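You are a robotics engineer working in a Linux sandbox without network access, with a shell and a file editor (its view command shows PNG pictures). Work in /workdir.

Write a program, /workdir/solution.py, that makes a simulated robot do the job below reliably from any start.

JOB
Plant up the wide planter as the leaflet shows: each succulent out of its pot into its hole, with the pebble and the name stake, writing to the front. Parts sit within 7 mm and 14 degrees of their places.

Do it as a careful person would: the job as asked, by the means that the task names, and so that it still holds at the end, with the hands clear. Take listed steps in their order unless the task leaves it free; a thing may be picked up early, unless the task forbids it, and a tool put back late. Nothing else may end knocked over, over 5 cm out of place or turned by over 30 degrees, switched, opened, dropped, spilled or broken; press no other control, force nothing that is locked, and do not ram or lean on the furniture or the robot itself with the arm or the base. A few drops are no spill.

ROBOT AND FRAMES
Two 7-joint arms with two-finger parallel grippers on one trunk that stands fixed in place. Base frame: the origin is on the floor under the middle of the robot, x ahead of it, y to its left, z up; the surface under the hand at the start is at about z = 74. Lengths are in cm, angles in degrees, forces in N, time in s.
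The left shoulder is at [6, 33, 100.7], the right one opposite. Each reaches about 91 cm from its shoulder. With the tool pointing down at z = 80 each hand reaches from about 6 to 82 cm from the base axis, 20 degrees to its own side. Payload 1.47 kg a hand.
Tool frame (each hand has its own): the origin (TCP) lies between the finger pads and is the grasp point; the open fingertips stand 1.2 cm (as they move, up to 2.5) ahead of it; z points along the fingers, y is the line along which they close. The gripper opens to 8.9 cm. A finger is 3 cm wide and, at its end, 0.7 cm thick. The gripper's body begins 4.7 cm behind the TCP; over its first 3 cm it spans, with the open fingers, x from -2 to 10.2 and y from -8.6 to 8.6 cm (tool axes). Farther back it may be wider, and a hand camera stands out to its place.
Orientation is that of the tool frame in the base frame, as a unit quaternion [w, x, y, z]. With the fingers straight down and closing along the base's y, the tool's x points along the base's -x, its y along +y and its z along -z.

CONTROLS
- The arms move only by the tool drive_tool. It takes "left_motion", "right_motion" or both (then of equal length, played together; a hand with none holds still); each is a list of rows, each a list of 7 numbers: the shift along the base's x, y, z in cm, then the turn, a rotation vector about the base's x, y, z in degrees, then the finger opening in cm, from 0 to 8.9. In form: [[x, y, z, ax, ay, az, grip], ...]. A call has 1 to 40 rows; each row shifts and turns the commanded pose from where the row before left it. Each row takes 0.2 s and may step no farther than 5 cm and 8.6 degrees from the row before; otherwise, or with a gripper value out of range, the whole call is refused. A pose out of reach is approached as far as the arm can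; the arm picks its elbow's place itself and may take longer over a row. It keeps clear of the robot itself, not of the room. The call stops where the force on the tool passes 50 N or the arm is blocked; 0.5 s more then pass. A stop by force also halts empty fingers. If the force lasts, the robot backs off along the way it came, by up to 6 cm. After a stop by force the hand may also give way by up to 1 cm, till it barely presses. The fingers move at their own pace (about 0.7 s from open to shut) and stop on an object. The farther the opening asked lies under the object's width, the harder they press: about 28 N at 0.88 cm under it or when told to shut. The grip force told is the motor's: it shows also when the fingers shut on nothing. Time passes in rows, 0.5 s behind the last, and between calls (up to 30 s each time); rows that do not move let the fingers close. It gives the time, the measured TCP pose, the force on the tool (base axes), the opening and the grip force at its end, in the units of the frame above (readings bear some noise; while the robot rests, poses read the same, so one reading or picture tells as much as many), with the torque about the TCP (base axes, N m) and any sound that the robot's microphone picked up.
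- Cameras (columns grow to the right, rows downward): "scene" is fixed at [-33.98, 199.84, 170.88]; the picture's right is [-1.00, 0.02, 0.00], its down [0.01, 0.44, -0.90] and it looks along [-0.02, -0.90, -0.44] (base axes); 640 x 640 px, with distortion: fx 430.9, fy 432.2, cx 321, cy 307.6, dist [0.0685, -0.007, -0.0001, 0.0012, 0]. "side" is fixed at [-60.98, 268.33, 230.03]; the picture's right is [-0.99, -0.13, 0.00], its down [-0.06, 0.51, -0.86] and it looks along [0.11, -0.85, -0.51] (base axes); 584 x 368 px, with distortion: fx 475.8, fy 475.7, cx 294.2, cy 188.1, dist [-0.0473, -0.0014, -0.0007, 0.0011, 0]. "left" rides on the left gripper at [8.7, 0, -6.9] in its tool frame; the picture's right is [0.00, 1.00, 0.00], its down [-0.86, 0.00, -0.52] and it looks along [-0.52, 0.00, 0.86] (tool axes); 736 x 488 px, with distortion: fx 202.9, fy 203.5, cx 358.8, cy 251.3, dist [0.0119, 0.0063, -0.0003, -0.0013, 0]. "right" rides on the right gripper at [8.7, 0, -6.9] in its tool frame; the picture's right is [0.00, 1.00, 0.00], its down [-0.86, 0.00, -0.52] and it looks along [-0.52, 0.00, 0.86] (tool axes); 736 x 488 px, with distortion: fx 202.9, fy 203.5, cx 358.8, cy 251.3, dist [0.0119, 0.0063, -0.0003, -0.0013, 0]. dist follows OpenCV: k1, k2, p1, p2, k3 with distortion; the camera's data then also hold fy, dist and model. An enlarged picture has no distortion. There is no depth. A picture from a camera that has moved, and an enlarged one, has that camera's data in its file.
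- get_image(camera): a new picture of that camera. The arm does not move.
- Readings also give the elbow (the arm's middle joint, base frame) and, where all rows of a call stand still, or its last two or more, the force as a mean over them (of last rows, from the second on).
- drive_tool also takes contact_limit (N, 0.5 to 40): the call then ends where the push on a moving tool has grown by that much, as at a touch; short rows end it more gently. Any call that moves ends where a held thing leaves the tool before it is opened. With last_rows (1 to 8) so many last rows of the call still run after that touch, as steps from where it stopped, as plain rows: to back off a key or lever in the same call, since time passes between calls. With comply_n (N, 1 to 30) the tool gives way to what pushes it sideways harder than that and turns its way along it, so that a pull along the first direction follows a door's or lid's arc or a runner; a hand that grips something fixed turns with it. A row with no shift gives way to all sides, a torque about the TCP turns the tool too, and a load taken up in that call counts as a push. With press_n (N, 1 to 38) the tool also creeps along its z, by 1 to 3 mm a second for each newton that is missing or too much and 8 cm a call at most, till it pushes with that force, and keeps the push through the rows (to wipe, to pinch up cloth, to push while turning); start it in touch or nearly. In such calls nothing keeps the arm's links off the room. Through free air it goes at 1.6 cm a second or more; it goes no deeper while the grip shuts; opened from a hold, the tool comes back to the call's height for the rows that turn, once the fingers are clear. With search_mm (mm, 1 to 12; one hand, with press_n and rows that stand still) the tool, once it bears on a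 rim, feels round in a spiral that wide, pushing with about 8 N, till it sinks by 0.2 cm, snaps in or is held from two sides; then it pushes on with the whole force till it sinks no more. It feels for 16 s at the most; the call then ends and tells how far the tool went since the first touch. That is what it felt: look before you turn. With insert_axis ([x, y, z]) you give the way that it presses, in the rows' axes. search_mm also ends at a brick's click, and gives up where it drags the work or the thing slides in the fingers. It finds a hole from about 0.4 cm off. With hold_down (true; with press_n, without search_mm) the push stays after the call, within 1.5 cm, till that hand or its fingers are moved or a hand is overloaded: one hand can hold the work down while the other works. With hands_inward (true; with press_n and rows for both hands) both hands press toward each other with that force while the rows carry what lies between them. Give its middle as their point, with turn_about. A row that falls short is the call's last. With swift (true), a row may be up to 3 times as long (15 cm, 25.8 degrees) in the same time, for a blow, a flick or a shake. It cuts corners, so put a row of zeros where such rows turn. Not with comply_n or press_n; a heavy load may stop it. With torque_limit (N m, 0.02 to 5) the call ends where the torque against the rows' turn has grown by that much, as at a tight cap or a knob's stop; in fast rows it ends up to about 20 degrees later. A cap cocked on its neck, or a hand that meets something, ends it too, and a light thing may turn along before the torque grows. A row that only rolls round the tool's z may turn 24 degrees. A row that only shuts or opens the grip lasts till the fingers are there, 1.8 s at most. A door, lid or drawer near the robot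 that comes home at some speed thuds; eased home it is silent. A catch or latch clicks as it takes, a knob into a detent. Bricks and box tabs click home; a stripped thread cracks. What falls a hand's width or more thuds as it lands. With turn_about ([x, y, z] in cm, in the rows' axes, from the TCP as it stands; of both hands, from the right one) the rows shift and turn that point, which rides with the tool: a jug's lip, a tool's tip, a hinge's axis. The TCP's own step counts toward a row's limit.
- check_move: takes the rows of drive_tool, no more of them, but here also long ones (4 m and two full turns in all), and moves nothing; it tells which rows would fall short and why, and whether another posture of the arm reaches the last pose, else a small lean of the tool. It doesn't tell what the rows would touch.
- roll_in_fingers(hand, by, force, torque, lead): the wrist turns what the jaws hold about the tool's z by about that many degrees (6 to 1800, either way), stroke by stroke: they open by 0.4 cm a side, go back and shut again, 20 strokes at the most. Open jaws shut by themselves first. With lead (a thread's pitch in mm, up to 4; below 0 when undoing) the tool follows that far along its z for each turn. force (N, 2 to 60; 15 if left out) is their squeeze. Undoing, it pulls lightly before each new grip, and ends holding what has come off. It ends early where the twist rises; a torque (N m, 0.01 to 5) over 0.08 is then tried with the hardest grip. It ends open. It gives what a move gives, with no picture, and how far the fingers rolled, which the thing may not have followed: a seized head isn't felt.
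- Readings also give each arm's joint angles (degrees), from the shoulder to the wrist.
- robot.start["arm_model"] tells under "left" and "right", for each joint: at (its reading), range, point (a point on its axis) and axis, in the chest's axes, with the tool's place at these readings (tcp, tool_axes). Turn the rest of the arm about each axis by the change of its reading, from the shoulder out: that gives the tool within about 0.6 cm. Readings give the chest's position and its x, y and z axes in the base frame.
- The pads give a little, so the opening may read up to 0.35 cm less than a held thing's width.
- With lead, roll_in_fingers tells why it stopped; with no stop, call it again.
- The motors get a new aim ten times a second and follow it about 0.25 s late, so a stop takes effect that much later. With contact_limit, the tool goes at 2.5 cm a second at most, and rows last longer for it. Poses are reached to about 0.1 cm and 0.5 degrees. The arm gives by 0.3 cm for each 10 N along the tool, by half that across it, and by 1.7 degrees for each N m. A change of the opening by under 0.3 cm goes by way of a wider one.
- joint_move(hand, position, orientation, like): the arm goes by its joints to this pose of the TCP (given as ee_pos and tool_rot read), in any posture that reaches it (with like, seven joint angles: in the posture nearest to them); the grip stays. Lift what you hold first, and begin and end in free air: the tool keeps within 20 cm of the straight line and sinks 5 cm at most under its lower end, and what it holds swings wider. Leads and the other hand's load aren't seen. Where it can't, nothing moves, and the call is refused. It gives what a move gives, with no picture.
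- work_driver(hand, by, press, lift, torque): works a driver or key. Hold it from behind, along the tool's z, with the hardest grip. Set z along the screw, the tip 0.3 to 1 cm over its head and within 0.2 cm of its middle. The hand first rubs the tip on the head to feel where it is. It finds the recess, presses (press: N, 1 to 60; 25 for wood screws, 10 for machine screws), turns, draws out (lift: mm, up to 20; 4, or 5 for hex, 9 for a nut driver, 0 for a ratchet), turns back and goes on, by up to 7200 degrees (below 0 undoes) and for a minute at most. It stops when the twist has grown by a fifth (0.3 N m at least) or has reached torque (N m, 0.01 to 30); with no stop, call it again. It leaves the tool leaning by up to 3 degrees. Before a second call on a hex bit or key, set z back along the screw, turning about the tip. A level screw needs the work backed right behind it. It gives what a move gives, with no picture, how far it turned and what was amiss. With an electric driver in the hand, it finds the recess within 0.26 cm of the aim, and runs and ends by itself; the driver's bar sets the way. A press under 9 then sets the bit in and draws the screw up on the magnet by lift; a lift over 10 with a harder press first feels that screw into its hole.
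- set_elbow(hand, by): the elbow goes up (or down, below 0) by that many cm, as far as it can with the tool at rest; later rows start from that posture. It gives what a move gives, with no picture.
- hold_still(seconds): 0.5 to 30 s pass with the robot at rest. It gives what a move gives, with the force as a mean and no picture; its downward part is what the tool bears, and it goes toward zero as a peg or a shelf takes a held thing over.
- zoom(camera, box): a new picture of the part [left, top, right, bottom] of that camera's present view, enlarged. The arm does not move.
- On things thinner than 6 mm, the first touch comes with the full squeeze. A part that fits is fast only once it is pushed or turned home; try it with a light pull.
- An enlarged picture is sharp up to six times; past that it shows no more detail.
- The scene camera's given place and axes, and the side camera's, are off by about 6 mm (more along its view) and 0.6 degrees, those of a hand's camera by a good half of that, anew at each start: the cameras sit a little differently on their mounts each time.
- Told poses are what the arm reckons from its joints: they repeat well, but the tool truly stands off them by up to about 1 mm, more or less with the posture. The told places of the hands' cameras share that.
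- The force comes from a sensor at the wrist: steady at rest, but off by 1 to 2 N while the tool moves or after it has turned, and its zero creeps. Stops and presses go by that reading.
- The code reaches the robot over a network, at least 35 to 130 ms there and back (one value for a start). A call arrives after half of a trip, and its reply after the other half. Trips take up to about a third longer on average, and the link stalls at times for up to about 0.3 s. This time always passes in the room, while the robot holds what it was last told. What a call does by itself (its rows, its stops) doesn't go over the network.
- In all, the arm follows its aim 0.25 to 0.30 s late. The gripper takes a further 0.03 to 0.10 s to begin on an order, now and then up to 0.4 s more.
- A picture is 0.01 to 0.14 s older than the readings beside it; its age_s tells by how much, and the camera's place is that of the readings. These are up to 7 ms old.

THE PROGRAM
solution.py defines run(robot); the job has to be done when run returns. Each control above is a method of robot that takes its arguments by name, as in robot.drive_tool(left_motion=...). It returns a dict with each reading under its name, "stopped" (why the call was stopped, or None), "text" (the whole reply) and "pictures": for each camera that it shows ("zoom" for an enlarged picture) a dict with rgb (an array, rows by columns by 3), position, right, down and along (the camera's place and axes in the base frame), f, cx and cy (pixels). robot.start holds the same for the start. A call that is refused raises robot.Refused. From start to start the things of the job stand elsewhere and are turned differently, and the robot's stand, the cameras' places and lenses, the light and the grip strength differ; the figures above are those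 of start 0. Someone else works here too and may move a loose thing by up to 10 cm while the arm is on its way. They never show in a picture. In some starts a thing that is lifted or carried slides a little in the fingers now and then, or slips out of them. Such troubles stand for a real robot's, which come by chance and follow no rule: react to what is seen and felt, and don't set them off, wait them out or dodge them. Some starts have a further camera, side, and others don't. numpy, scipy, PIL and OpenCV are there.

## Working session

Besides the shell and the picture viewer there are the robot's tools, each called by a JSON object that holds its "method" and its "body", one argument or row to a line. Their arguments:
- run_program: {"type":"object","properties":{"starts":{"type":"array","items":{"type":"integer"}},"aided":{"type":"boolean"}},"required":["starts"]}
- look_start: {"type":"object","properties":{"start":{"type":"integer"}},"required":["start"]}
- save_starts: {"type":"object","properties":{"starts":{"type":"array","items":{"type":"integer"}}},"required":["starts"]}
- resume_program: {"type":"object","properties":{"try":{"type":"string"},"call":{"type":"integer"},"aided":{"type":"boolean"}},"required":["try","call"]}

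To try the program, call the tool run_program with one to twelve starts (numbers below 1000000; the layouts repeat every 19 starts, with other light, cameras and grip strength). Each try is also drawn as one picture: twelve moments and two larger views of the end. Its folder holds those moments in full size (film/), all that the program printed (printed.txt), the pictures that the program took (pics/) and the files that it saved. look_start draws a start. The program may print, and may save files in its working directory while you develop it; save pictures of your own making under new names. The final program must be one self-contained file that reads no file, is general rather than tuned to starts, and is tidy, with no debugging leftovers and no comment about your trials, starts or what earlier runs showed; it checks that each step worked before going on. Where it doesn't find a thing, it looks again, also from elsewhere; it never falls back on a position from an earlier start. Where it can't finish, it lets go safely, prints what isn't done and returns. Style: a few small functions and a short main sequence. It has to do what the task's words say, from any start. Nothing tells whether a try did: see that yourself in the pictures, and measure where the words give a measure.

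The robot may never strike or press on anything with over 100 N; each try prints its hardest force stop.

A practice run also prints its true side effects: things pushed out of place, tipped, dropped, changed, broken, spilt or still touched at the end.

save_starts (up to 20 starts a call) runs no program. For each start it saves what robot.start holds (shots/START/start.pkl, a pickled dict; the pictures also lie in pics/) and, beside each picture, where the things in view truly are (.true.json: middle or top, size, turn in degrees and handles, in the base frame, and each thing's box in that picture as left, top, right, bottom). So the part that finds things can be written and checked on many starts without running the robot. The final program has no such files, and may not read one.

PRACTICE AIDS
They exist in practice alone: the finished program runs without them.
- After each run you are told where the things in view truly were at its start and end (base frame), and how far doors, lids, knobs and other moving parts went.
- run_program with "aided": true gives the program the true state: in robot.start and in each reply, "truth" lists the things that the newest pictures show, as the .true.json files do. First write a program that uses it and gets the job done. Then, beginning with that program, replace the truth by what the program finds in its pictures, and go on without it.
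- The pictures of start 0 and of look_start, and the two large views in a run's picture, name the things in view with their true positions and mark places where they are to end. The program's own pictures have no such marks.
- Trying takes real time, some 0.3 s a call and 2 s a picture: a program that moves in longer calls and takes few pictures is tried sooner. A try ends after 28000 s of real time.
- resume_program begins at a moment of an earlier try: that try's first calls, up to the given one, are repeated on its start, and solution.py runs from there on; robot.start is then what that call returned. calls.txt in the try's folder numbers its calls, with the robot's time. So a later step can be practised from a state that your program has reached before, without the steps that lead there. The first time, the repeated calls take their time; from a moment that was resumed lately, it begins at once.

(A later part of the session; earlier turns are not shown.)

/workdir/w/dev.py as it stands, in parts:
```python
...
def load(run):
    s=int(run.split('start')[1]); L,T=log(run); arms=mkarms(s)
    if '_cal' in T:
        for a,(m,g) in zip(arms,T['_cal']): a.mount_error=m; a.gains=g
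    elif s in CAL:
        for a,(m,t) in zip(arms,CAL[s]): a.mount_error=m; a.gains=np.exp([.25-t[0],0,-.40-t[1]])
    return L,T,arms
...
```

```bash
cd /workdir; cat w/src/c_view.py w/src/d_parts.py
```

```text
# ---------------------------------------------------------------- pictures

# Ranges of hue, saturation and brightness, once the picture is scaled so that the bench has the colour WOOD.
WOOD = np.array([1, 0.78, 0.52])
COLOURS = {
    "wood": [(26, 40), (0.33, 0.72), (0.42, 9)],
    "red": [(-2, 19), (0.45, 1), (0.15, 9)],
    "dark": [(0, 50), (0, 1), (0, 0.38)],
    "pale": [(-90, 270), (0, 0.32), (0.6, 9)],
    "white": [(41, 130), (0, 0.25), (0.33, 9)],
    "copper": [(18, 32), (0.69, 1), (0.3, 9)],
    "golden": [(39, 60), (0.6, 1), (0.2, 9)],
    "green": [(68, 130), (0.35, 1), (0.1, 9)],
    "blue": [(160, 230), (0.13, 1), (0.12, 9)],
    "purple": [(-85, -14), (0.24, 1), (0.1, 9)],
    "pink": [(-13, 7), (0.25, 0.6), (0.3, 9)],
}


def camera_pose(picture):
    axes = Rotation.from_matrix(np.array([picture["right"], picture["down"], picture["along"]]).T)
    return pose(picture["position"], axes.as_rotvec(degrees=True))


class View:
    """One picture of a hand's camera, with both hands masked out."""

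    def __init__(self, picture, arm):
        self.arm, self.told, self.rgb = arm, camera_pose(picture), picture["rgb"]
        self.f, self.centre = picture["f"], np.array([picture["cx"], picture["cy"]])
        self.size = np.array(self.rgb.shape[1::-1])
        self.sums = {}
        self.relative_to(np.eye(4))
        self.clear = np.pad(np.ones(self.size[::-1] - 2, np.uint8), 1)
        for hand in (arm, arm.other):
            for low, high in hand_boxes(hand.opening):
                self.hide(carry(hand.tool, block(low - 0.1, high + 0.1)))

    def hide(self, corners):
        """Leaves a convex body's outline out of all that follows."""
        if carry(self.inverse, corners)[:, 2].min() > 0.5:
            cv2.fillConvexPoly(self.clear, cv2.convexHull(self.project(corners).astype(np.int32)), 0)

    def relative_to(self, frame):
        """Sets the frame in which points are given."""
        self.camera = np.linalg.inv(frame) @ self.told @ self.arm.mount_error
        self.inverse, self.eye = np.linalg.inv(self.camera), self.camera[:3, 3]
        return self

    def project(self, points):
        sight = carry(self.inverse, points)
        return self.centre + self.f * sight[..., :2] / np.maximum(sight[..., 2:], 0.5)

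    def on_level(self, pixels, z):
        rays = np.c_[(pixels - self.centre) / self.f, np.ones(len(pixels))] @ self.camera[:3, :3].T
        return self.eye + rays * (z - self.eye[2]) / rays[:, 2:]

    def sample(self, image, points):
        pixels = np.clip(self.project(points).round(), 0, self.size - 1).astype(int)
        return image[pixels[..., 1], pixels[..., 0]]

    def hsv(self):
        balanced = cv2.GaussianBlur(self.rgb * self.arm.gains, (0, 0), 0.8).astype(np.float32)
        hue, saturation, value = cv2.split(cv2.cvtColor(balanced, cv2.COLOR_RGB2HSV))
        wood = value[(abs(hue - 34) < 4) & (abs(saturation - 0.5) < 0.13) & (value > np.percentile(value, 95) / 2.5)]
        return cv2.merge([(hue + 90) % 360 - 90, saturation, value / np.median(wood if len(wood) > 500 else value)])

    def mask(self, colour):
        low, high = zip(*COLOURS[colour])
        return cv2.inRange(self.hsv, low, high) & self.clear

    def gather(self, likes, corners):
        """Adds up the weights of the colours within a convex solid's outline."""
        key = tuple(likes.items())
        if key not in self.sums:
            self.sums[key] = sum(np.float32(weight) * self.mask(colour) for colour, weight in key).cumsum(1)
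        x, y = cv2.convexHull(self.project(corners).astype(np.float32))[:, 0].T
        rows = np.arange(max(int(y.min()) + 1, 0), min(int(y.max()) + 1, self.size[1]))
        rise = np.roll(y, -1) - y + 1e-9
        cuts = x + (rows[:, None] - y) * ((np.roll(x, -1) - x) / rise)
        ends = np.array([cuts[:, rise < 0].max(1, initial=0), cuts[:, rise > 0].min(1)])
        left, right = self.sums[key][rows, ends.clip(0, self.size[0] - 1).astype(int)]
        return float((right - left).sum())


def votes(views, colour, points):
    """The share of the views that show each point in the colour."""
    shown = sum(view.sample(view.mask(colour), points) for view in views)
    return shown / (sum(view.sample(view.clear, points) for view in views) + 0.5)


def agreement(solids, frame, views, near):
    """How well solids at a pose explain the views: about the matching area, in square cm at the place near."""
    return np.mean([sum(view.gather(likes, carry(frame, corners)) for corners, likes in solids)
                    * (distance(view.eye, near) / view.f) ** 2 for view in views])


def refine(solids, frame, views, steps):
    """The best pose nearby; steps are the first shifts and turns to try, 0 for those that stay fixed."""
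    moves = np.diag(steps)[np.nonzero(steps)]

    def moved(amounts):
        shift, turn = np.split(amounts @ moves, 2)
        return pose(frame[:3, 3] + shift, turn) @ pose(-frame[:3, 3]) @ frame

    best = np.zeros(len(moves))
    for size in (1, -0.4):
        simplex = best + size * np.eye(len(moves) + 1, len(moves), -1)
        best = minimize(lambda amounts: -agreement(solids, moved(amounts), views, frame[:3, 3]), best,
                        method="Nelder-Mead", options=dict(initial_simplex=simplex, xatol=0.03, fatol=0.02)).x
    return moved(best)


def specks(view, middle):
    """The pixels of the white grains on the soil."""
    grey = view.rgb.mean(2).astype(np.float32)
    spots = cv2.GaussianBlur(grey, (0, 0), 0.9) - cv2.GaussianBlur(grey, (0, 0), 2.7)
    y, x = np.array(np.nonzero(((spots == ndimage.maximum_filter(spots, 7)) & (spots > 12))[1:-1, 1:-1])) + 1
    before, after = np.c_[spots[y, x - 1], spots[y - 1, x]], np.c_[spots[y, x + 1], spots[y + 1, x]]
    pixels = np.c_[x, y] + (before - after) / (before + after - 2 * spots[y, x, None] - 1e-6) / 2
    return pixels[distance(view.on_level(pixels, middle[2]), middle) < 11.3]


def pair_up(a, b):
    """Which points of two slightly shifted patterns belong together."""
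    shifts = (b[None] - a[:, None]).reshape(-1, 3)
    shifts = np.r_[shifts[distance(shifts, 0) < 2], [np.zeros(3)]]
    votes = cKDTree(shifts).query_ball_point(shifts, 0.12, return_length=True)
    gap, nearest = cKDTree(b).query(a + shifts[votes.argmax()])
    return np.flatnonzero(gap < 0.2), nearest[gap < 0.2]


def calibrate(arms, views, middle):
    """Finds how the cameras sit on their mounts: all views must agree on where the soil's grains lie."""
    pixels = [specks(view, middle) for view in views]

    def grains(errors):
        for arm, error in zip(arms, errors.reshape(-1, 6)):
            arm.mount_error = pose(error[:3], error[3:])
        for view in views:
            view.relative_to(np.eye(4))
        return [view.on_level(seen, middle[2]) for view, seen in zip(views, pixels)]

    def misfit(errors):
        points = grains(errors)
        return np.concatenate([points[i][a] - points[j][b] for i, j, a, b in pairs])[:, :2].ravel()

    errors = np.zeros(6 * len(arms))
    for _ in range(4):
        points = grains(errors)
        pairs = [(i, j, *pair_up(points[i], points[j])) for i, j in itertools.combinations(range(len(views)), 2)]
        errors = least_squares(lambda e: np.r_[misfit(e) / 0.1, e / 0.2], errors, loss="soft_l1").x
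    left_over = misfit(errors)
    if len(left_over) < 60 * len(pairs) or np.median(abs(left_over)) > 0.12:
        raise Trouble("the views of the soil do not agree")


# ---------------------------------------------------------------- the kit

SOIL, RIM, RIM_INSIDE, RIM_OUTSIDE = 6.6, 7.9, 12.7, 13.1
ROOT_DEPTH = 6.8
SLIDE, UPRIGHT, FREE = [0.4, 0.4, 0.4, 0, 0, 0], [0.5, 0.5, 0.5, 0, 0, 20], [0.5, 0.5, 0.5, 8, 8, 15]


def chamfered(*levels):
    """A tapering square body from the half width, corner cut and height above the root's foot at each level."""
    outlines = [[[half, half - cut, z - ROOT_DEPTH], [half, cut - half, z - ROOT_DEPTH]] for half, cut, z in levels]
    return np.vstack([carry(spin(Z, yaw), np.vstack(outlines)) for yaw in (0, 90, 180, 270)])


def grasps(yaws):
    """Tool poses round an origin, at the yaws and tilted about the line along which the fingers close."""
    return np.array([spin(Z, yaw) @ DOWN @ spin(Y, tilt) @ pose(-0.8 * Z) for yaw in yaws for tilt in range(-90, 91, 10)])


def attitudes(step, period):
    """Orientations from upright to lying, about a step apart."""
    leans = [lean for tilt in range(0, 100, step) for lean in ring(tilt, 0, 1 + int(360 * heading(tilt)[1] / step))]
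    return [pose(turn=lean) @ spin(Z, yaw) for lean in leans for yaw in range(0, period, 30)]


# A solid is a convex body's corners, with weights for the colours that are expected and not expected on it.
MOUTH = [(ring(RIM_INSIDE, z, 60), {"red": -1, "pale": -1}) for z in (RIM, SOIL)]
FRONT_MARK = (block([-RIM_OUTSIDE, -2, RIM - 0.5], [-RIM_INSIDE, 2, RIM]), {"pale": 0.3, "red": -0.3})
ROOT_BALL = chamfered((1.6, 0.4, 0), (1.82, 0.45, 0.3), (2.11, 0.42, 4.5), (1.6, 0.5, 5))
POT = (chamfered((2.1, 0.3, 1), (2.55, 0.3, 5.5)), {"dark": 0.9, "red": 0.9, "wood": -0.7})
PALE = {"pale": 1, "wood": -1, "dark": -0.5, "red": -0.5}


class Part:
    """A part of the kit. Its frame has its origin where it is gripped, and z up when it is in place."""

    turns, grip_depth = [0], 1.8

    def __init__(self, name, x, y):
        self.name = name
        self.seat = pose([x, y, SOIL - self.sinks + self.foot])
        self.frame = None
        self.done = False

    def corners(self, frame):
        return carry(frame, np.vstack([corners for corners, _ in self.solids]))

    def coloured(self):
        return [(corners, likes) for corners, likes in self.solids if likes[self.colour] > 0]

    def cover(self, frame, views):
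        """The share of the part that shows in its colour where the pose puts it."""
        points = carry(frame, np.vstack([corners + k * (corners.mean(0) - corners)
                                         for corners, _ in self.coloured() for k in (0.2, 0.4, 0.6, 0.8)]))
        shown = sum(view.sample(view.mask(self.colour), points).sum() for view in views)
        return shown / (sum(view.sample(view.clear, points).sum() for view in views) + 1)

    def fit(self, views, point):
        """The pose near a point that explains the views best."""
        frames = sorted(pose(point) @ self.attitudes, key=lambda frame: -agreement(self.solids, frame, views, point))
        return max((refine(self.solids, frame, views, self.freedom) for frame in frames[:3]),
                   key=lambda frame: agreement(self.solids, frame, views, point))

    def accept(self, frame, views):
        """Takes a fitted pose as the one in which the part rests."""
        self.frame = frame


class Plant(Part):
    foot, sinks, radius, opening = ROOT_DEPTH, 4.4, 2.0, 6.6
    turns, freedom, attitudes, grasps = [0, 90, 180, 270], FREE, attitudes(22, 90), grasps(range(0, 360, 15))

    def __init__(self, name, x, y, colour, height):
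        super().__init__(name, x, y)
        top = height - ROOT_DEPTH - 0.15
        rosette = np.vstack([ring(1.2, -0.9), ring(2.2, 0.4 * top - 0.5), ring(1.2, top)])
        self.colour = colour
        self.solids = [(rosette, {colour: 0.5, "wood": -0.3, "red": -0.15, "dark": -0.15}),
                       (ROOT_BALL, {colour: -0.2, "wood": -1, "red": -0.2, "dark": 1, "pale": -0.3})]

    def accept(self, frame, views):
        """A plant that is still in its pot stands upright, and the fingers must stay above the pot."""
        point, in_pot = frame[:3, 3], [self.solids[0], POT]
        upright = refine(in_pot, pose(point), views, UPRIGHT)
        potted = agreement(in_pot, upright, views, point) > agreement(self.solids, frame, views, point)
        self.frame, self.grip_depth = (upright, 1.05) if potted else (frame, Part.grip_depth)


class Stake(Part):
    foot, sinks, radius, opening = 8.45, 3.0, 1.0, 6.0
    colour, freedom, attitudes, grasps = "pale", FREE, attitudes(15, 180), grasps([0, 180])
    solids = [(block([-0.15, -2.2, -1.15], [0.15, 2.2, 1.15]), PALE),
              (np.r_[block([-0.15, -0.6, -7.4], [0.15, 0.6, -1.15]), block([-0.15, -0.3, -foot], [0.15, 0.3, -8])], PALE)]

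    def writing(self, frame, views):
        """Above 0 where the writing is on the frame's front, below 0 where it is on the back."""
        plate = carry(frame, block([0, -1.6, -0.6], [0, 1.6, 0.6], 0.06))
        facing = np.array([unit(frame[:3, 3] - view.eye) @ frame[:3, 0] for view in views])
        ink = np.array([np.log1p(view.sample(view.rgb, plate)[:, 0].astype(float)).std() for view in views])
        return facing ** 3 @ (np.minimum(ink, 0.2) - 0.1)

    def accept(self, frame, views):
        self.frame = frame if self.writing(frame, views) > 0 else frame @ spin(Z, 180)


class Pebble(Part):
    foot, sinks, radius, opening = 1.1, 0.5, 1.0, 3.8
    colour, freedom, attitudes, grasps = "pale", SLIDE, [np.eye(4)], grasps(range(0, 360, 15))
    solids = [(np.vstack([ring(1.2 * np.cos(a), 1.1 * np.sin(a)) for a in np.linspace(-1.3, 1.3, 7)]), PALE)]


def leaflet():
    """The parts in the order of the leaflet's steps, with their places: x to the planter's back, y to its left."""
    back_row = [Plant("purple aeonium", 6.6, -3.6, "purple", 8.3), Plant("blue chalk senecio", 6.6, 3.6, "blue", 9.0)]
    middle_row = [Plant("white ghost plant", 0, -7.3, "white", 8.4), Plant("dwarf aloe", 0, 0, "green", 9.0),
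                  Plant("golden sedum", 0, 7.3, "golden", 8.4)]
    last_step = [Stake("name stake", 10.7, 0), Pebble("river pebble", -10.6, 0),
                 Plant("coppertone sedum", -6.6, -3.6, "copper", 8.4), Plant("pink echeveria", -6.6, 3.6, "pink", 8.3)]
    return back_row + middle_row + last_step
```

```bash
cd /workdir; cat w/src/e_scene.py w/src/f_work.py
```

```text
# ---------------------------------------------------------------- finding things

CELL = 0.5
SPACE = grid(np.arange(20, 100, CELL), np.arange(-80, 80, CELL), BENCH + np.arange(0, 15, 1.0))
GROUND = SPACE[:, :, 0]
CLOSE_LOOKS = [[-15, 0, 22], [5, 16, 22], [0, 0, 26], [5, -16, 22]]


def cells(points):
    """The row and column of the ground's cell under each point."""
    return np.clip(((points - GROUND[0, 0])[..., :2] / CELL).round(), 0, np.array(GROUND.shape[:2]) - 1).astype(np.int32)


def footprint(corners, margin):
    """The cells under a convex body and within the margin of it."""
    outline = cv2.convexHull(cells(corners[:, None] + ring(margin, 0)).reshape(-1, 2)[:, ::-1].copy())
    return cv2.fillConvexPoly(np.zeros(GROUND.shape[:2], np.uint8), outline, 1) > 0


class Scene:
    """What is known of the bench and the things on it."""

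    def __init__(self, robot):
        self.arms = left, right = Arm(robot, "left"), Arm(robot, "right")
        left.other, right.other = right, left
        self.parts = leaflet()
        self.planter, self.on_bench, self.overview, self.surveys = None, None, [], 0
        self.filled = np.ones(SPACE.shape[:3], bool)

    def arm_near(self, point):
        return min(self.arms, key=lambda arm: (arm.holds(), distance(arm.shoulder, point)))

    def survey(self):
        """Pictures the whole bench, each time from other places, and finds its colour and its ends."""
        self.overview = []
        for arm in self.arms:
            middle = np.array([arm.shoulder[0] + 57, 0.8 * arm.shoulder[1], BENCH])
            offsets = carry(pose(-9 * X, 50 * self.surveys * Z), ring(-16, 36, 3)) * [1, arm.side, 1]
            views = [arm.look(middle, offset, 60) for offset in offsets]
            front = middle + block([-29, -20, 0], [-15, 20, 0], 1)
            colours = np.vstack([view.sample(view.rgb, front)[view.sample(view.clear, front) > 0] for view in views]) + 2.0
            arm.gains = WOOD / np.median(colours / colours[:, 1:2], axis=0)
            self.overview += views
        self.surveys += 1
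        patches, count = ndimage.label(ndimage.binary_erosion(votes(self.overview, "wood", GROUND) > 0.3, iterations=3))
        if count == 0:
            raise Trouble("the bench is not to be seen")
        wood = GROUND[patches == 1 + np.bincount(patches.ravel())[1:].argmax()]
        self.on_bench = ((GROUND >= wood.min(0)) & (GROUND <= wood.max(0))).all(2)
        for arm in self.arms:
            arm.bench_end = arm.side * (arm.side * wood[:, 1]).max()
        self.carve(self.overview)

    def carve(self, views):
        """Space counts as filled unless some view shows bare wood through it."""
        seen = sum(view.sample(view.clear, SPACE) for view in views) >= 3
        self.filled = (self.filled | seen) & (votes(views, "wood", SPACE) == 0)

    def find_planter(self):
        """Finds the planter's red rim in the overview, then its exact place and its front mark from close by."""
        red, wood = [votes(self.overview, colour, GROUND + RIM * Z) for colour in ("red", "wood")]
        radius = distance(grid(*2 * [np.arange(-14, 14.1, CELL)]), 0)
        rim, inside = abs(radius - RIM_INSIDE - 0.3) < 0.5, radius < RIM_INSIDE - 1.5
        match = cv2.filter2D(red, -1, rim / rim.sum()) - cv2.filter2D(red + wood, -1, inside / inside.sum())
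        if match.max() < 0.2:
            raise Trouble("the planter is not to be seen")
        middle = GROUND.reshape(-1, 3)[match.argmax()]
        for arm in self.arms:
            arm.back = middle[0] + RIM_OUTSIDE + 7
        views = [arm.look(middle + SOIL * Z, offset, 16) for arm in self.arms[::-1] for offset in CLOSE_LOOKS]
        if self.planter is None:
            calibrate(self.arms, views, middle + SOIL * Z)
            self.carve(views + [view.relative_to(np.eye(4)) for view in self.overview])
        centred = refine(MOUTH, pose(middle), views, [0.4, 0.4, 0, 0, 0, 0])
        rim = carry(centred, ring((RIM_INSIDE + RIM_OUTSIDE) / 2, RIM - 0.1, 360))
        mark = ndimage.uniform_filter1d(votes(views, "pale", rim) - votes(views, "red", rim), 17, mode="wrap")
        frame = centred @ spin(Z, 180 + mark.argmax())
        self.planter = refine(MOUTH + [FRONT_MARK], frame, views, [0.4, 0.4, 0, 0, 0, 3])

    def in_planter(self, points, radius=RIM_INSIDE):
        return distance(points[..., :2], self.planter[:2, 3]) < radius

    def patches(self, part, views, area):
        """The places within an area where the views agree on a patch of the part's colour and size, best first."""
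        share = votes(views, part.colour, SPACE).astype(np.float32) ** 2
        inner, outer = [cv2.GaussianBlur(share, (0, 0), k * part.radius / CELL) for k in (0.5, 2.5)]
        strength = (inner - 2 * outer) * (area & self.on_bench)[..., None]
        peaks = (strength == ndimage.maximum_filter(strength, (9, 9, 7))) & (strength > max(0.4 * strength.max(), 0.03))
        places = SPACE[peaks][np.argsort(-strength[peaks])]
        taken = footprint(carry(self.planter, FRONT_MARK[0]), 0.7)
        for other in self.parts:
            if other.done:
                taken |= footprint(other.corners(self.planter @ other.seat), 1)
        return places[~taken[tuple(cells(places).T)]]

    def find_near(self, part, point):
        """Looks closely round a point; tells whether the part is there."""
        arm = self.arm_near(point)
        views = [arm.look(point, offset, 13) for offset in CLOSE_LOOKS]
        self.carve(views)
        places = self.patches(part, views, distance(GROUND[..., :2], point[:2]) < 8)[:3]
        if len(places) and not self.in_planter(places[0]):
            for view in views:
                view.hide(carry(self.planter, ring(RIM_INSIDE, RIM, 60)))
        for place in places:
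            frame = part.fit(views, place)
            if part.cover(frame, views) > 0.6:
                part.accept(frame, views)
                return True
        return False

    def find(self, part):
        """Finds a part where it was last seen or else anywhere on the bench."""
        if part.frame is not None and self.find_near(part, part.frame[:3, 3]):
            return
        for attempt in range(3):
            if attempt or part.frame is not None:
                self.survey()
            if any(self.find_near(part, place) for place in self.patches(part, self.overview, True)[:2 + attempt]):
                return
        raise Trouble("it is nowhere to be seen")

    def is_seated(self, part, views):
        """Whether the views show the part in its place."""
        seat = self.planter @ part.seat
        frame = refine(part.coloured(), seat, views, SLIDE)
        return (distance(frame[:3, 3], seat[:3, 3]) < 0.7 and part.cover(frame, views) > 0.5
                and (not isinstance(part, Stake) or part.writing(frame, views) > 0))

    def heights(self, part):
        """How high each cell of the bench is built up by anything but the part."""
        heights = np.where(self.filled, SPACE[..., 2], BENCH)[..., :11].max(2)
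        heights = ndimage.grey_opening(heights, 2)
        heights[footprint(part.corners(part.frame), 1)] = BENCH
        heights[self.in_planter(GROUND, RIM_OUTSIDE)] = BENCH + RIM
        heights[self.in_planter(GROUND)] = BENCH + SOIL
        for other in self.parts:
            if other.done:
                corners = other.corners(self.planter @ other.seat)
                heights[footprint(corners, 0.2)] = corners[:, 2].max() + 0.5
        return heights

    def free_spot(self, part):
        """A bare place on the bench that both hands reach."""
        room = ndimage.distance_transform_edt(self.heights(part) < BENCH + 1) * CELL
        merit = np.minimum(room, 12) - 0.25 * distance(GROUND[..., :2], [self.arms[0].shoulder[0] + 34, 0])
        return GROUND.reshape(-1, 3)[(merit - np.maximum(abs(GROUND[..., 1]) - 8, 0)).argmax()]


# ---------------------------------------------------------------- planning

def effort(arm, part, tools, heights):
    """How bad each tool pose is for taking up or setting down: awkward, leaning or close to other things."""
    lean = angle_between(tools[:, :3, 2], -Z)
    cost = arm.strain(tools) + 0.3 * arm.strain(raised(tools, 14)) + (lean / 35) ** 2 + (tools[:, 2, 1] / 0.2) ** 2
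    cost[lean > 75] = np.inf
    hand = np.vstack([block(low, high, 1.6) for low, high in hand_boxes(part.opening)])
    usable = np.isfinite(cost)
    points = hand @ tools[usable, :3, :3].transpose(0, 2, 1) + tools[usable, None, :3, 3]
    under = tuple(np.moveaxis(cells(points), -1, 0))
    for width, gap, weight in (1, 0, 0.5), (3, 0, 0.15), (5, 0.3, 0.04):
        depth = ndimage.maximum_filter(heights, width)[under] + gap - points[..., 2]
        cost[usable] += weight * depth.clip(0, 1).sum(1)
    return cost


def destinations(scene, part):
    """Where a part may go next, with a penalty: its place or, to be gripped anew, standing or lying on the bench."""
    places = [(scene.planter @ part.seat @ spin(Z, turn), 0) for turn in part.turns]
    spot = scene.free_spot(part)
    if not isinstance(part, Stake):
        places += [(pose(spot + part.foot * Z, yaw * Z), 3) for yaw in range(0, 360, 30)]
    if isinstance(part, Plant):
        places += [(pose(spot + 2.5 * Z, yaw * Z) @ spin(Y, -86) @ spin(Z, roll), 9)
                   for yaw in (-45, 0, 45) for roll in range(0, 360, 30)]
    return places


def choose_grasp(scene, part, tried):
    """The arm and tool pose that take the part up and bring it on with the least effort."""
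    heights = np.where(scene.on_bench, scene.heights(part), BENCH)
    level, bottom = part.frame[2, 3], max(part.corners(part.frame)[:, 2].min(), BENCH)
    floor = max(level - part.grip_depth, bottom + 0.4 * (level - bottom))
    tools = part.frame @ part.grasps
    lowest = tools[:, 2, 3] + fingertip(part.opening - 2) * tools[:, 2, 2] - 1.5 * abs(tools[:, 2, 0])
    tools[:, 2, 3] += np.maximum(floor - lowest, 0)
    held = np.linalg.inv(part.frame) @ tools
    options = []
    for arm in scene.arms:
        cost = effort(arm, part, tools, heights)
        for tool in tried:
            cost += 3 * (abs(tools[:, :3, 1] @ tool[:3, 1]) > 0.9) * (distance(tools[:, :3, 3], tool[:3, 3]) < 2)
        usable = np.isfinite(cost)
        if usable.any():
            cost[usable] += np.min([effort(arm, part, goal @ held[usable], heights) + penalty
                                    for goal, penalty in destinations(scene, part)], axis=0)
        options.append((cost.min(), arm, tools[cost.argmin()]))
    cost, arm, tool = min(options, key=lambda option: option[0])
    if not np.isfinite(cost):
        raise Trouble("it is out of reach")
    return arm, tool


def choose_goal(scene, part, arm, grasp):
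    """The best of the destinations for a part that is held with the tool at the pose grasp in the part's frame."""
    goals, penalties = map(np.array, zip(*destinations(scene, part)))
    cost = effort(arm, part, goals @ grasp, np.where(scene.on_bench, scene.heights(part), BENCH)) + penalties
    if not np.isfinite(cost.min()):
        raise Trouble("it sits too askew in the fingers")
    return goals[cost.argmin()]


# ---------------------------------------------------------------- handling

def pick_up(arm, part, tool):
    """Grips the part, after a last look that it still is where it was."""
    arm.other.park()
    arm.set_grip(part.opening)
    arm.travel(raised(tool, max(CLEAR_HEIGHT - tool[2, 3], 5)))
    if part.cover(part.frame, [arm.snap(part.frame[:3, 3], 9)]) < 0.45:
        raise Trouble("it has moved")
    arm.move(raised(tool, 2), contact_limit=4)
    if not arm.move(tool, 0.3, contact_limit=3) and not arm.is_at(tool, 0.8):
        raise Trouble("the fingers met something")
    arm.set_grip(0)
    if not arm.holds():
        raise Trouble("the fingers shut on nothing")


def inspect(scene, part, arm, grasp):
    """Holds the part low over the bare bench for both cameras; gives the tool's pose in the part's frame."""
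    spot = scene.free_spot(part) + (part.foot + 4) * Z
    tools = pose(spot) @ Plant.grasps
    cost = (effort(arm, part, tools, np.where(scene.on_bench, scene.heights(part) + 2, BENCH))
            + (angle_between(tools[:, :3, :3] @ grasp[2, :3], Z) / 35) ** 2
            + abs(arm.posture(tools)[:, 6] - arm.joints[6]) / 200)
    arm.travel(tools[cost.argmin()])
    expected = arm.tool @ np.linalg.inv(grasp)
    middle = part.corners(expected).mean(0)
    views = [arm.other.look(middle, [-28, arm.side * aside, 22], 8) for aside in (-20, 8)] + [arm.snap(middle, 8)]
    arm.other.park()
    frame = refine(part.solids, expected, views, part.freedom)
    if part.cover(frame, views) < 0.45:
        raise Trouble("it does not show in the fingers")
    return np.linalg.inv(frame) @ arm.tool


def let_go(arm):
    arm.set_grip(arm.opening + 1.2)
    arm.move(raised(arm.tool, max(CLEAR_HEIGHT - arm.tool[2, 3], 6)), 1.5)


def insert(arm, part, tool):
    """Lowers the part into its hole, feeling for it nearby if it lands on the soil; tells whether it went in."""
    for shift in [0, 0, 0], 0.13 * X, -0.13 * X, 0.26 * X, -0.26 * X:
        seated = pose(shift) @ tool
        arm.move(raised(seated, part.sinks + 0.5), contact_limit=4)
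        arm.move(raised(seated, -0.6), 0.2, contact_limit=3)
        if not arm.holds():
            raise Trouble("it left the fingers")
        if arm.tool[2, 3] - tool[2, 3] < max(0.4 * part.sinks, 0.7):
            return True
        arm.move(raised(seated, max(part.sinks, arm.tool[2, 3] - tool[2, 3]) + 0.5), 1)
    return False


def bring(scene, part, arm):
    """Takes a held part to its place or to the bench; tells whether it went to its place."""
    grasp = np.linalg.inv(part.frame) @ arm.tool
    for _ in range(3):
        grasp = inspect(scene, part, arm, grasp)
        goal = choose_goal(scene, part, arm, grasp)
        if not scene.in_planter(goal[:3, 3]):
            arm.travel(raised(goal @ grasp, 1.5))
            arm.move(raised(goal @ grasp, -1), 0.2, contact_limit=3)
            break
        arm.travel(raised(goal @ grasp, part.sinks + 4))
        if insert(arm, part, goal @ grasp):
            break
    else:
        raise Trouble("it does not go in")
    let_go(arm)
    part.frame = goal
    return scene.in_planter(goal[:3, 3])


def free_hands(scene, part):
    """Sets whatever a hand still holds down on the bench, and lifts the hands clear."""
    for arm in scene.arms:
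        if arm.holds():
            spot = tool_pose(scene.free_spot(part) + 3 * Z, arm.coordinates(arm.tool)[6])
            arm.travel(raised(spot, 10))
            arm.move(spot, 0.4, contact_limit=3)
        if arm.grip == 0:
            let_go(arm)


def install(scene, part):
    """Works on one part until it is seen in its place."""
    tried = []
    for _ in range(8):
        try:
            scene.find(part)
            arm, tool = choose_grasp(scene, part, tried)
            tried.append(tool)
            pick_up(arm, part, tool)
            if bring(scene, part, arm):
                part.done = scene.is_seated(part, [arm.look(part.frame[:3, 3], offset, 13) for offset in CLOSE_LOOKS[:3]])
                if part.done:
                    return
        except Trouble as trouble:
            print(f"{part.name}: {trouble}")
            free_hands(scene, part)


def run(robot):
    scene = Scene(robot)
    for arm in scene.arms:
        arm.swing_to(arm.home)
    scene.survey()
    scene.find_planter()
    for part in scene.parts:
        install(scene, part)
    for arm in scene.arms:
        arm.park()
    missing = [part.name for part in scene.parts if not part.done]
    print("Not done: " + ", ".join(missing) if missing else "All parts are in place.")
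```

```bash
cd /workdir; cat w/build.sh; cat w/debug.py w/src/debug.py 2>/dev/null; cat w/dev.py w/ed.py w/data.py; ls w runs shots 2>/dev/null | head -120
```

```text
cd /workdir; if [ "$1" = final ]; then cat w/src/*.py > solution.py; else cat w/src/*.py w/debug.py > solution.py; fi; python -m py_compile solution.py; wc -l w/src/*.py | tail -1


# ---- DEBUG
import pickle, time, sys
LOG, T = [], {}
np.set_printoptions(precision=2, suppress=True)
FH = open('dbg.txt', 'w')
def dbg(*a): print(len(LOG), *a, file=FH, flush=True)
def _err(part, F):
    t = T.get(part.name)
    if not t: return '%s tilt %.0f' % (F[:3, 3], angle_between(F[:3, 2], Z))
    return '%s err %s tilt %.0f/%d yaw %.0f' % (F[:3, 3].round(1), carry(F, [0, 0, t['size'][2] / 2 - part.foot]) - t['centre'], angle_between(F[:3, 2], Z), t['tilt'], wrap(bearing(F[:3, 0]) - t['yaw'] - 90, 360 if 'stake' in part.name else 90))
def _wrap(owner, name, after):
    f = getattr(owner, name) if owner else globals()[name]
    def g(*a, **k):
        try: r = f(*a, **k)
        except Trouble as e: dbg('!!', name, e); raise
        after(r, *a); return r
    if owner: setattr(owner, name, g)
    else: globals()[name] = g
def _tag():
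    f = sys._getframe(); names = []
    while f: names.append(f.f_code.co_name); part = f.f_locals.get('part'); f = f.f_back; names += ['@' + part.name] if isinstance(part, Part) else []
    return next((n for n in names if n in ('survey', 'find_planter', 'find_near', 'pick_up', 'inspect', 'bring', 'install', 'check_all', 'planter_stayed')), ''), next((n[1:] for n in names if n[0] == '@'), '')
_wrap(View, '__init__', lambda r, v, pic, arm: LOG.append(dict(tag=_tag()[0], part=_tag()[1], arm=arm.name, tool=arm.tool, opening=arm.opening, other=arm.other.tool, other_opening=arm.other.opening, T=dict(T))))
_wrap(Scene, 'survey', lambda r, s: dbg('survey ends', [a.bench_end for a in s.arms], [a.gains / a.gains[1] for a in s.arms]))
_wrap(Scene, 'find_planter', lambda r, s: dbg('planter', s.planter[:2, 3], round(bearing(s.planter[:3, 0]), 2), T.get('wide planter', {}).get('centre')))
_wrap(Part, 'cover', lambda r, p, F, vs: (LOG[-1].update(F=F, n=len(vs)), dbg('  cover %.2f' % r, _tag()[0], _err(p, F))))
_wrap(Scene, 'find_near', lambda r, s, p, pt: dbg(p.name, 'near', pt, r, _err(p, p.frame) if r else '', p.grip_depth))
_wrap(Scene, 'is_seated', lambda r, s, p, vs: dbg('  seated', r, LOG[-1].get('F', np.eye(4))[:3, 3] - (s.planter @ p.seat)[:3, 3], T.get(p.name, {}).get('foot_top_z')))
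_wrap(Stake, 'writing', lambda r, *a: dbg('  writing %.4f' % r))
_wrap(None, 'choose_grasp', lambda r, s, p, t: (LOG[-1].update(H=s.heights(p).astype(np.float16), pick=r[1]), dbg('  grasp', r[0].name, r[0].coordinates(r[1]).round(1), effort(r[0], p, r[1][None], np.where(s.on_bench, s.heights(p), BENCH)))))
_wrap(None, 'pick_up', lambda r, a, p, t: dbg('  gripped', a.opening))
_wrap(None, 'inspect', lambda r, s, p, a, g: dbg('  slid', (r @ np.linalg.inv(g))[:3, 3], turn_between(g, r).round(), a.opening))
_wrap(None, 'choose_goal', lambda r, s, p, a, g: dbg('  goal', a.coordinates(r @ g).round(1), effort(a, p, (r @ g)[None], np.where(s.on_bench, s.heights(p), BENCH))))
_wrap(None, 'insert', lambda r, a, p, t: dbg('  insert', r, a.tool[:3, 3] - t[:3, 3], a.force))
_wrap(None, 'bring', lambda *a: None)
_wrap(Scene, 'find', lambda *a: None)
SC, TM, ST, NT, LIMIT = [], {}, [0], [0], [1700, 3]
_wrap(None, 'free_hands', lambda *a: NT.__setitem__(0, NT[0] + 1))
_wrap(Scene, '__init__', lambda r, s, robot: SC.append(s))
_run = run
def run(robot):
    T.update({t['name']: t for t in robot.start.get('truth', [])})
    class P:
        start, Refused = robot.start, robot.Refused
        def __getattr__(s, k):
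            def f(**kw):
                if time.time() - t0 > LIMIT[0] or NT[0] > LIMIT[1]: raise SystemError('abort')
                t1 = time.time()
                try: r = getattr(robot, k)(**kw)
                except robot.Refused as e: dbg('REFUSED', k, str(e)[:150]); raise
                T.update({t['name']: t for t in r.get('truth', [])})
                TM.setdefault(k + ('c' if 'contact_limit' in kw else ''), []).append((time.time() - t1, r.get('time', ST[0]) - ST[0])); ST[0] = r.get('time', ST[0])
                if r['stopped'] or 'out of reach' in r['text']:
                    h = kw.get('hand') or next(iter(kw)).split('_')[0]
                    dbg('    stop', k, kw.get('contact_limit'), r.get(h + '_ee_pos'), str(r['stopped'])[28:130].replace('the force on the tool changed by as much as was asked', 'touch').split('; the comm')[0], [l[-90:] for l in r['text'].split('\n') if 'reach' in l] or '')
                return r
            return f
    t0 = time.time()
    try: _run(P())
    finally:
        dbg('real', round(time.time() - t0), 'cpu', round(time.process_time()), {k: (len(v), np.sum(v, 0).round()) for k, v in TM.items()})
        s = SC[0]
        T['_cal'] = [(a.mount_error, a.gains) for a in s.arms]; T['_planter'] = s.planter
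        pickle.dump((LOG, T), open('log.pkl', 'wb'))
import glob,pickle,os,time,sys
for f in sorted(glob.glob('/workdir/w/src/*.py')): exec(compile(open(f).read(),f,'exec'))
from data import *
np.set_printoptions(precision=2,suppress=True,linewidth=160)
def mkarms(s):
    class R: start=pickle.load(open(f'/workdir/shots/{s%19}/start.pkl','rb'))
    arms=[Arm(R,'left'),Arm(R,'right')]; arms[0].other,arms[1].other=arms[::-1]; return arms
def mkview(l,arms):
    a=arms[l['arm']=='right']; a.tool=l['tool']; a.opening=l['opening']; a.other.tool=l.get('other',raised(a.other.home,100)); a.other.opening=l.get('other_opening',8.8)
    return View(pic(l['file']),a)
CAL=pickle.load(open('/workdir/w/cal.pkl','rb')) if os.path.exists('/workdir/w/cal.pkl') else {}
def load(run):
    s=int(run.split('start')[1]); L,T=log(run); arms=mkarms(s)
    if '_cal' in T:
        for a,(m,g) in zip(arms,T['_cal']): a.mount_error=m; a.gains=g
    elif s in CAL:
        for a,(m,t) in zip(arms,CAL[s]): a.mount_error=m; a.gains=np.exp([.25-t[0],0,-.40-t[1]])
    return L,T,arms
N=['white ghost plant','coppertone sedum','purple aeonium','dwarf aloe','pink echeveria','blue chalk senecio','golden sedum']
def draw(v,solids,F,im=None,col=(0,255,255)):
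    im=v.rgb.copy() if im is None else im
    for c,_ in solids: cv2.polylines(im,[cv2.convexHull((v.project(carry(F,c))*16).astype(np.int32))],True,col,1,cv2.LINE_AA,4)
    return im
def crop(v,im,P,r,out=300):
    uv=v.project(np.array(P)); k=out/2/(r*v.f/carry(v.inverse,P)[2]); return cv2.warpAffine(im,np.array([[k,0,out/2-k*uv[0]],[0,k,out/2-k*uv[1]]]),(out,out))
def classes(v,colour):
    im=np.full(v.rgb.shape,128,np.uint8)*v.clear[...,None]
    for k,c in (('wood',(200,170,90)),('red',(200,0,0)),('dark',(40,40,140)),('pale',(255,255,255)),(colour,(0,200,0))): im[v.mask(k)>0]=c
    return im
def gam(v): return (255*(v.rgb/255)**.7).astype(np.uint8)
PARTS={p.name:p for p in leaflet()}
def sub(f,*pairs):
    p='/workdir/w/'+f; s=open(p).read()
    for a,b in zip(pairs[::2],pairs[1::2]):
        assert a in s,(f,a); s=s.replace(a,b)
    open(p,'w').write(s)
def cut(f,a,b,new):
    p='/workdir/w/'+f; s=open(p).read(); i=s.index(a); j=s.index(b,i) if b else len(s); open(p,'w').write(s[:i]+new+s[j:])
import pickle,glob,json,cv2,numpy as np,os
RUNS=['007_start0','007_start1','008_start2','007_start4','005_start5','007_start7','007_start8','005_start9','008_start10','007_start11','007_start12','007_start13','008_start14','008_start16','008_start18']
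def pic(f):
    j=json.load(open(f[:-4]+'.json'));j={k:(np.array(v) if isinstance(v,list) else v) for k,v in j.items()};j['rgb']=cv2.imread(f)[...,::-1].copy();return j
def log(run):
    L,T=pickle.load(open(f'/workdir/runs/{run}/log.pkl','rb'))
    for l,f in zip(L,sorted(glob.glob(f'/workdir/runs/{run}/pics/*zoom.png'),key=lambda f:int(os.path.basename(f).split('_')[0]))): l['file']=f
    return L,T
def tile(ims,cols,w=None,out='/tmp/m.png'):
    if w: ims=[cv2.resize(i,(w,i.shape[0]*w//i.shape[1]),interpolation=cv2.INTER_AREA) for i in ims]
    h=max(i.shape[0] for i in ims);w=max(i.shape[1] for i in ims);M=np.zeros((-(-len(ims)//cols)*h,cols*w,3),np.uint8)
    for k,i in enumerate(ims): M[k//cols*h:k//cols*h+i.shape[0],k%cols*w:k%cols*w+i.shape[1]]=i if i.ndim==3 else i[...,None]
    cv2.imwrite(out,M[...,::-1])
runs:
002_start0
003_start0
004_start0
005_start5
005_start9
006_start0
007_start0
007_start1
007_start11
007_start12
007_start13
007_start2
007_start4
007_start6
007_start7
007_start8
008_start10
008_start14
008_start15
008_start16
008_start18
008_start2
008_start3
008_start6
009_start0
010_start0
011_start0
012_start0

shots:
0
1
10
11
12
13
14
15
16
17
18
2
3
4
5
6
7
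8
9

w:
ba.py
base.py
build.sh
cal.pkl
cam.py
collect.py
data.py
debug.py
dev.py
ed.py
exp1.py
fing.py
fk.py
mont.py
mount0.npy
src
t.py
```

```bash
cd /workdir; ls runs/012_start0; cat runs/012_start0/dbg.txt | cut -c1-170 | tail -90; cat shots/0/pics/000_scene.true.json 2>/dev/null | python -c "
import json,sys
d=json.load(sys.stdin)
for t in (d if isinstance(d,list) else d.get('things',d)): print({k:v for k,v in t.items() if k!='box'})
" | cut -c1-250
```

```text
calls.txt
dbg.txt
film
film.png
log.pkl
pics
printed.txt
solution.py
33   insert True [ 0.05 -0.02  0.16] [-0.1 -0.1  0.4]
36   cover 0.96 install [66.1 -3.  83.6] err [-0.26  0.08  0.56] tilt 0/0 yaw 1
36   seated True [ 0.08 -0.13  0.56] [76.2, 85.2]
40   cover 0.93 find_near [64.2 24.7 81.8] err [ 0.26 -0.09 -0.2 ] tilt 5/0 yaw -2
40 white ghost plant near [64.5 24.5 83. ] True [64.3 24.7 82. ] err [ 0.06 -0.12 -0.04] tilt 0/0 yaw -0 1.05
40   grasp left [64.3 24.8 83.5 -9.7  2.5  0.  75.8] [0.08]
41   cover 0.95 pick_up [64.3 24.7 82. ] err [ 0.06 -0.12 -0.04] tilt 0/0 yaw -0
41   gripped 4.28
44   cover 0.56 inspect [35.2 -0.1 84. ] err [-0.1  -0.25 -0.07] tilt 10/10 yaw -2
44   slid [-0.11  0.21  0.  ] [0. 1. 1.] 4.28
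44   goal [ 59.2 -13.8  84.6  -3.6  -9.4   0.  165.8] [0.53]
44     stop drive_tool 3 [59.26, -13.74, 84.7] ): touch 
44   insert True [0.09 0.09 0.15] [ 1.4  0.1 -0.9]
47   cover 0.90 install [ 59.4 -13.8  83.3] err [ 0.22 -0.02  0.28] tilt 0/0 yaw -2
47   seated True [-0.04 -0.04  0.28] [76.2, 84.6]
51   cover 0.90 find_near [72.9 19.6 80.7] err [ 0.03 -0.05 -0.08] tilt 1/0 yaw -2
51 dwarf aloe near [73. 20. 81.] True [72.9 19.6 80.7] err [ 0.03 -0.05 -0.08] tilt 1/0 yaw -2 1.8
51   grasp left [ 72.8  19.6  81.5   0.3 -10.5   0.  178.1] [0.12]
52   cover 0.76 pick_up [72.9 19.6 80.7] err [ 0.03 -0.05 -0.08] tilt 1/0 yaw -2
52   gripped 4.35
55   cover 0.75 inspect [35.3 -0.3 84.6] err [ 0.04  0.04 -0.21] tilt 13/13 yaw -1
55   slid [ 0.33  0.29 -0.03] [-3.  0. -9.] 4.35
55   goal [ 59.   -6.1  83.8  -2.  -12.5   0.  171.5] [0.63]
55     stop drive_tool 3 [59.07, -6.1, 83.69] ): touch 
55   insert True [ 0.06  0.03 -0.13] [0.  0.1 0.2]
58   cover 0.89 install [59.6 -6.6 83.6] err [ 0.22 -0.08  0.57] tilt 0/0 yaw -1
58   seated True [ 0.16 -0.1   0.57] [76.2, 85.4]
62   cover 0.93 find_near [ 60.4 -46.   81.4] err [-0.05  0.02 -0.32] tilt 2/0 yaw -2
62 golden sedum near [ 60.  -45.5  82. ] True [ 60.4 -46.   81.4] err [-0.05  0.02 -0.32] tilt 2/0 yaw -2 1.8
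62   grasp right [ 60.4 -46.   82.2  -1.5  -0.3   0.   99.4] [0.17]
63   cover 0.88 pick_up [ 60.4 -46.   81.4] err [-0.05  0.02 -0.32] tilt 2/0 yaw -2
63     stop drive_tool 3 [60.49, -45.99, 82.34] ): touch 
63   gripped 4.45
66   cover 0.83 inspect [35.  -0.  84.9] err [-0.05 -0.11 -0.12] tilt 1/2 yaw 3
66   slid [ 0.03  0.01 -0.15] [ 1.  0. -4.] 4.45
66   goal [ 59.4   0.7  83.8   0.6  -0.5   0.  295.6] [0.06]
66     stop drive_tool 3 [59.45, 0.77, 83.71] d): touch 
66   insert True [ 0.02  0.03 -0.1 ] [ 0.1 -0.1  0.3]
69   cover 0.96 install [59.7  0.7 83.2] err [0.09 0.09 0.2 ] tilt 0/0 yaw 1
69   seated True [ 0.22 -0.13  0.2 ] [76.2, 84.6]
73   cover 0.47 find_near [ 55.  -38.6  76.6] err [ 0.5   6.75 -6.61] tilt 18/3 yaw -5
73   cover 0.65 find_near [ 55.4 -44.4  83.4] err [-0.01  0.1   0.05] tilt 3/3 yaw -0
73   writing 0.0271
73 name stake near [ 55. -44.  82.] True [ 55.4 -44.4  83.4] err [-0.01  0.1   0.05] tilt 3/3 yaw -0 1.8
73   grasp right [ 55.3 -44.4  84.2   0.2  -6.5   0.  179.8] [0.03]
74   cover 0.66 pick_up [ 55.4 -44.4  83.4] err [-0.01  0.1   0.05] tilt 3/3 yaw -0
74   gripped 4.41
77   cover 0.54 inspect [35.2  0.1 86.7] err [0.01 0.18 0.33] tilt 11/9 yaw -1
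77   slid [-0.15  0.04 -0.28] [-1. -1.  1.] 4.41
77   goal [ 69.9  -6.5  86.6  -1.  -10.6   0.  181. ] [1.28]
77     stop drive_tool 3 [69.88, -6.43, 86.87] d): touch 
77   insert True [-0.03  0.02  0.3 ] [-0.5  1.   0.5]
80   cover 0.59 install [70.  -6.7 86.1] err [-0.07 -0.06  0.03] tilt 0/1 yaw -1
80   writing 0.0148
80   seated True [-0.14 -0.16  0.03] [77.6, 87.2]
84   cover 0.99 find_near [ 55.  -38.   76.1] err [-0.04 -0.02  0.07] tilt 0/0 yaw 0
84 river pebble near [ 55. -44.  82.] True [ 55.  -38.   76.1] err [-0.04 -0.02  0.07] tilt 0/0 yaw 0 1.8
84   grasp right [ 54.9 -37.9  78.1  -8.7  -5.    0.  120. ] [0.43]
85   cover 1.00 pick_up [ 55.  -38.   76.1] err [-0.04 -0.02  0.07] tilt 0/0 yaw 0
85 !! pick_up the fingers shut on nothing
89   cover 0.99 find_near [ 59.2 -40.8  76. ] err [-0.04 -0.01 -0.04] tilt 0/0 yaw -16
89 river pebble near [ 54.96 -38.02  76.07] True [ 59.2 -40.8  76. ] err [-0.04 -0.01 -0.04] tilt 0/0 yaw -16 1.8
89   grasp right [ 59.2 -40.8  77.8  -0.    0.    0.  195. ] [0.32]
90   cover 0.98 pick_up [ 59.2 -40.8  76. ] err [-0.04 -0.01 -0.04] tilt 0/0 yaw -16
90   gripped 2.39
93   cover 0.00 inspect [37.  -1.4 78.2] err [ 1.83 -1.46  0.09] tilt 0/1 yaw -16
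93 !! inspect it does not show in the fingers
93 !! bring it does not show in the fingers
97   cover 0.48 find_near [ 54.6 -27.   69.9] err [ 19.52 -27.07  -5.25] tilt 0/0 yaw 14
97 river pebble near [ 59.16 -40.81  75.96] False  1.8
103 survey ends [np.float64(54.5), np.float64(-67.0)] [array([1.01, 1.  , 0.98]), array([0.96, 1.  , 1.03])]
107   cover 1.00 find_near [35.1  0.1 75.1] err [-0.03  0.02  0.01] tilt 0/0 yaw 14
107 river pebble near [35.   0.5 76. ] True [35.1  0.1 75.1] err [-0.03  0.02  0.01] tilt 0/0 yaw 14 1.8
107   grasp right [ 35.1   0.1  77.   -0.    0.    0.  195. ] [0.27]
108   cover 1.00 pick_up [35.1  0.1 75.1] err [-0.03  0.02  0.01] tilt 0/0 yaw 14
108   gripped 2.39
111   cover 0.06 inspect [34.   2.4 78. ] err [-0.4   0.35 -0.02] tilt 0/0 yaw 14
111 !! inspect it does not show in the fingers
111 !! bring it does not show in the fingers
111     stop drive_tool 3 [34.51, 1.95, 76.98] d): touch 
115   cover 1.00 find_near [34.4  1.9 75. ] err [ 0.03  0.05 -0.05] tilt 0/0 yaw 13
115 river pebble near [35.07  0.12 75.11] True [34.4  1.9 75. ] err [ 0.03  0.05 -0.05] tilt 0/0 yaw 13 1.8
115   grasp right [ 34.5   2.   77.1  -7.1   7.1   0.  225. ] [0.08]
116   cover 1.00 pick_up [34.4  1.9 75. ] err [ 0.03  0.05 -0.05] tilt 0/0 yaw 13
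116   gripped 2.39
119   cover 0.00 inspect [33.5  3.4 79. ] err [-1.63  1.29  1.21] tilt 10/10 yaw 13
119 !! inspect it does not show in the fingers
119 !! bring it does not show in the fingers
119     stop drive_tool 3 [35.02, 2.07, 77.26] d): touch 
119 real 967 cpu 59 {'joint_move': (228, array([423., 449.])), 'zoom': (119, array([143.,   0.])), 'drive_tool': (66, array([134., 140.])), 'drive_toolc': (53, array([212
{'name': 'white ghost plant', 'centre': [64.2, 24.8, 79.4], 'size': [4.7, 4.5, 8.4], 'yaw': -89.0, 'tilt': 0, 'foot_top_z': [75.2, 83.6]}
{'name': 'coppertone sedum', 'centre': [45.3, 19.5, 78.2], 'size': [4.4, 5.0, 8.4], 'yaw': -105.0, 'tilt': 0, 'foot_top_z': [74.0, 82.4]}
{'name': 'purple aeonium', 'centre': [45.6, 11.9, 78.2], 'size': [5.1, 5.2, 8.3], 'yaw': -94.0, 'tilt': 0, 'foot_top_z': [74.0, 82.3]}
{'name': 'dwarf aloe', 'centre': [72.9, 19.7, 78.6], 'size': [4.9, 4.3, 9.2], 'yaw': 90.0, 'tilt': 0, 'foot_top_z': [74.0, 83.2]}
{'name': 'pink echeveria', 'centre': [43.6, -40.2, 76.4], 'size': [5.0, 5.3, 8.3], 'yaw': -83.0, 'tilt': 85, 'foot_top_z': [73.3, 79.4]}
{'name': 'blue chalk senecio', 'centre': [63.9, -38.6, 79.7], 'size': [4.4, 4.5, 9.0], 'yaw': -90.0, 'tilt': 0, 'foot_top_z': [75.2, 84.2]}
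{'name': 'golden sedum', 'centre': [60.5, -46.1, 79.1], 'size': [4.6, 4.5, 8.4], 'yaw': 161.0, 'tilt': 0, 'foot_top_z': [74.9, 83.3]}
{'name': 'name stake', 'centre': [55.2, -44.5, 79.7], 'size': [4.4, 0.3, 9.6], 'yaw': -90.0, 'tilt': 3, 'foot_top_z': [74.9, 84.5]}
{'name': 'river pebble', 'centre': [55.0, -38.0, 76.0], 'size': [2.4, 2.4, 2.2], 'yaw': -90.0, 'tilt': 0, 'foot_top_z': [74.9, 77.1]}
{'name': 'golden sedum nursery pot', 'centre': [55.0, -29.5, 77.8], 'size': [5.1, 5.1, 5.8], 'yaw': -90.0, 'tilt': 0, 'foot_top_z': [74.9, 80.7]}
{'name': 'blue chalk senecio nursery pot', 'centre': [64.0, -38.5, 77.8], 'size': [5.1, 5.1, 5.8], 'yaw': -90.0, 'tilt': 0, 'foot_top_z': [74.9, 80.7]}
{'name': 'three-pot board', 'centre': [59.5, -36.5, 75.7], 'size': [23.0, 18.0, 3.5], 'yaw': -90.0, 'tilt': 0, 'foot_top_z': [74.0, 77.5]}
{'name': 'pink echeveria nursery pot', 'centre': [64.0, -29.5, 77.8], 'size': [5.1, 5.1, 5.8], 'yaw': -90.0, 'tilt': 0, 'foot_top_z': [74.9, 80.7]}
{'name': 'dwarf aloe nursery pot', 'centre': [55.4, 15.5, 77.8], 'size': [5.1, 5.1, 5.8], 'yaw': -89.0, 'tilt': 0, 'foot_top_z': [74.9, 80.7]}
{'name': 'wide planter', 'centre': [59.5, -6.5, 77.9], 'size': [26.2, 26.2, 7.9], 'yaw': -90.0, 'tilt': 0, 'foot_top_z': [74.0, 81.9]}
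{'name': 'purple aeonium nursery pot', 'centre': [55.3, 24.5, 77.8], 'size': [5.1, 5.1, 5.8], 'yaw': -89.0, 'tilt': 0, 'foot_top_z': [74.9, 80.7]}
```

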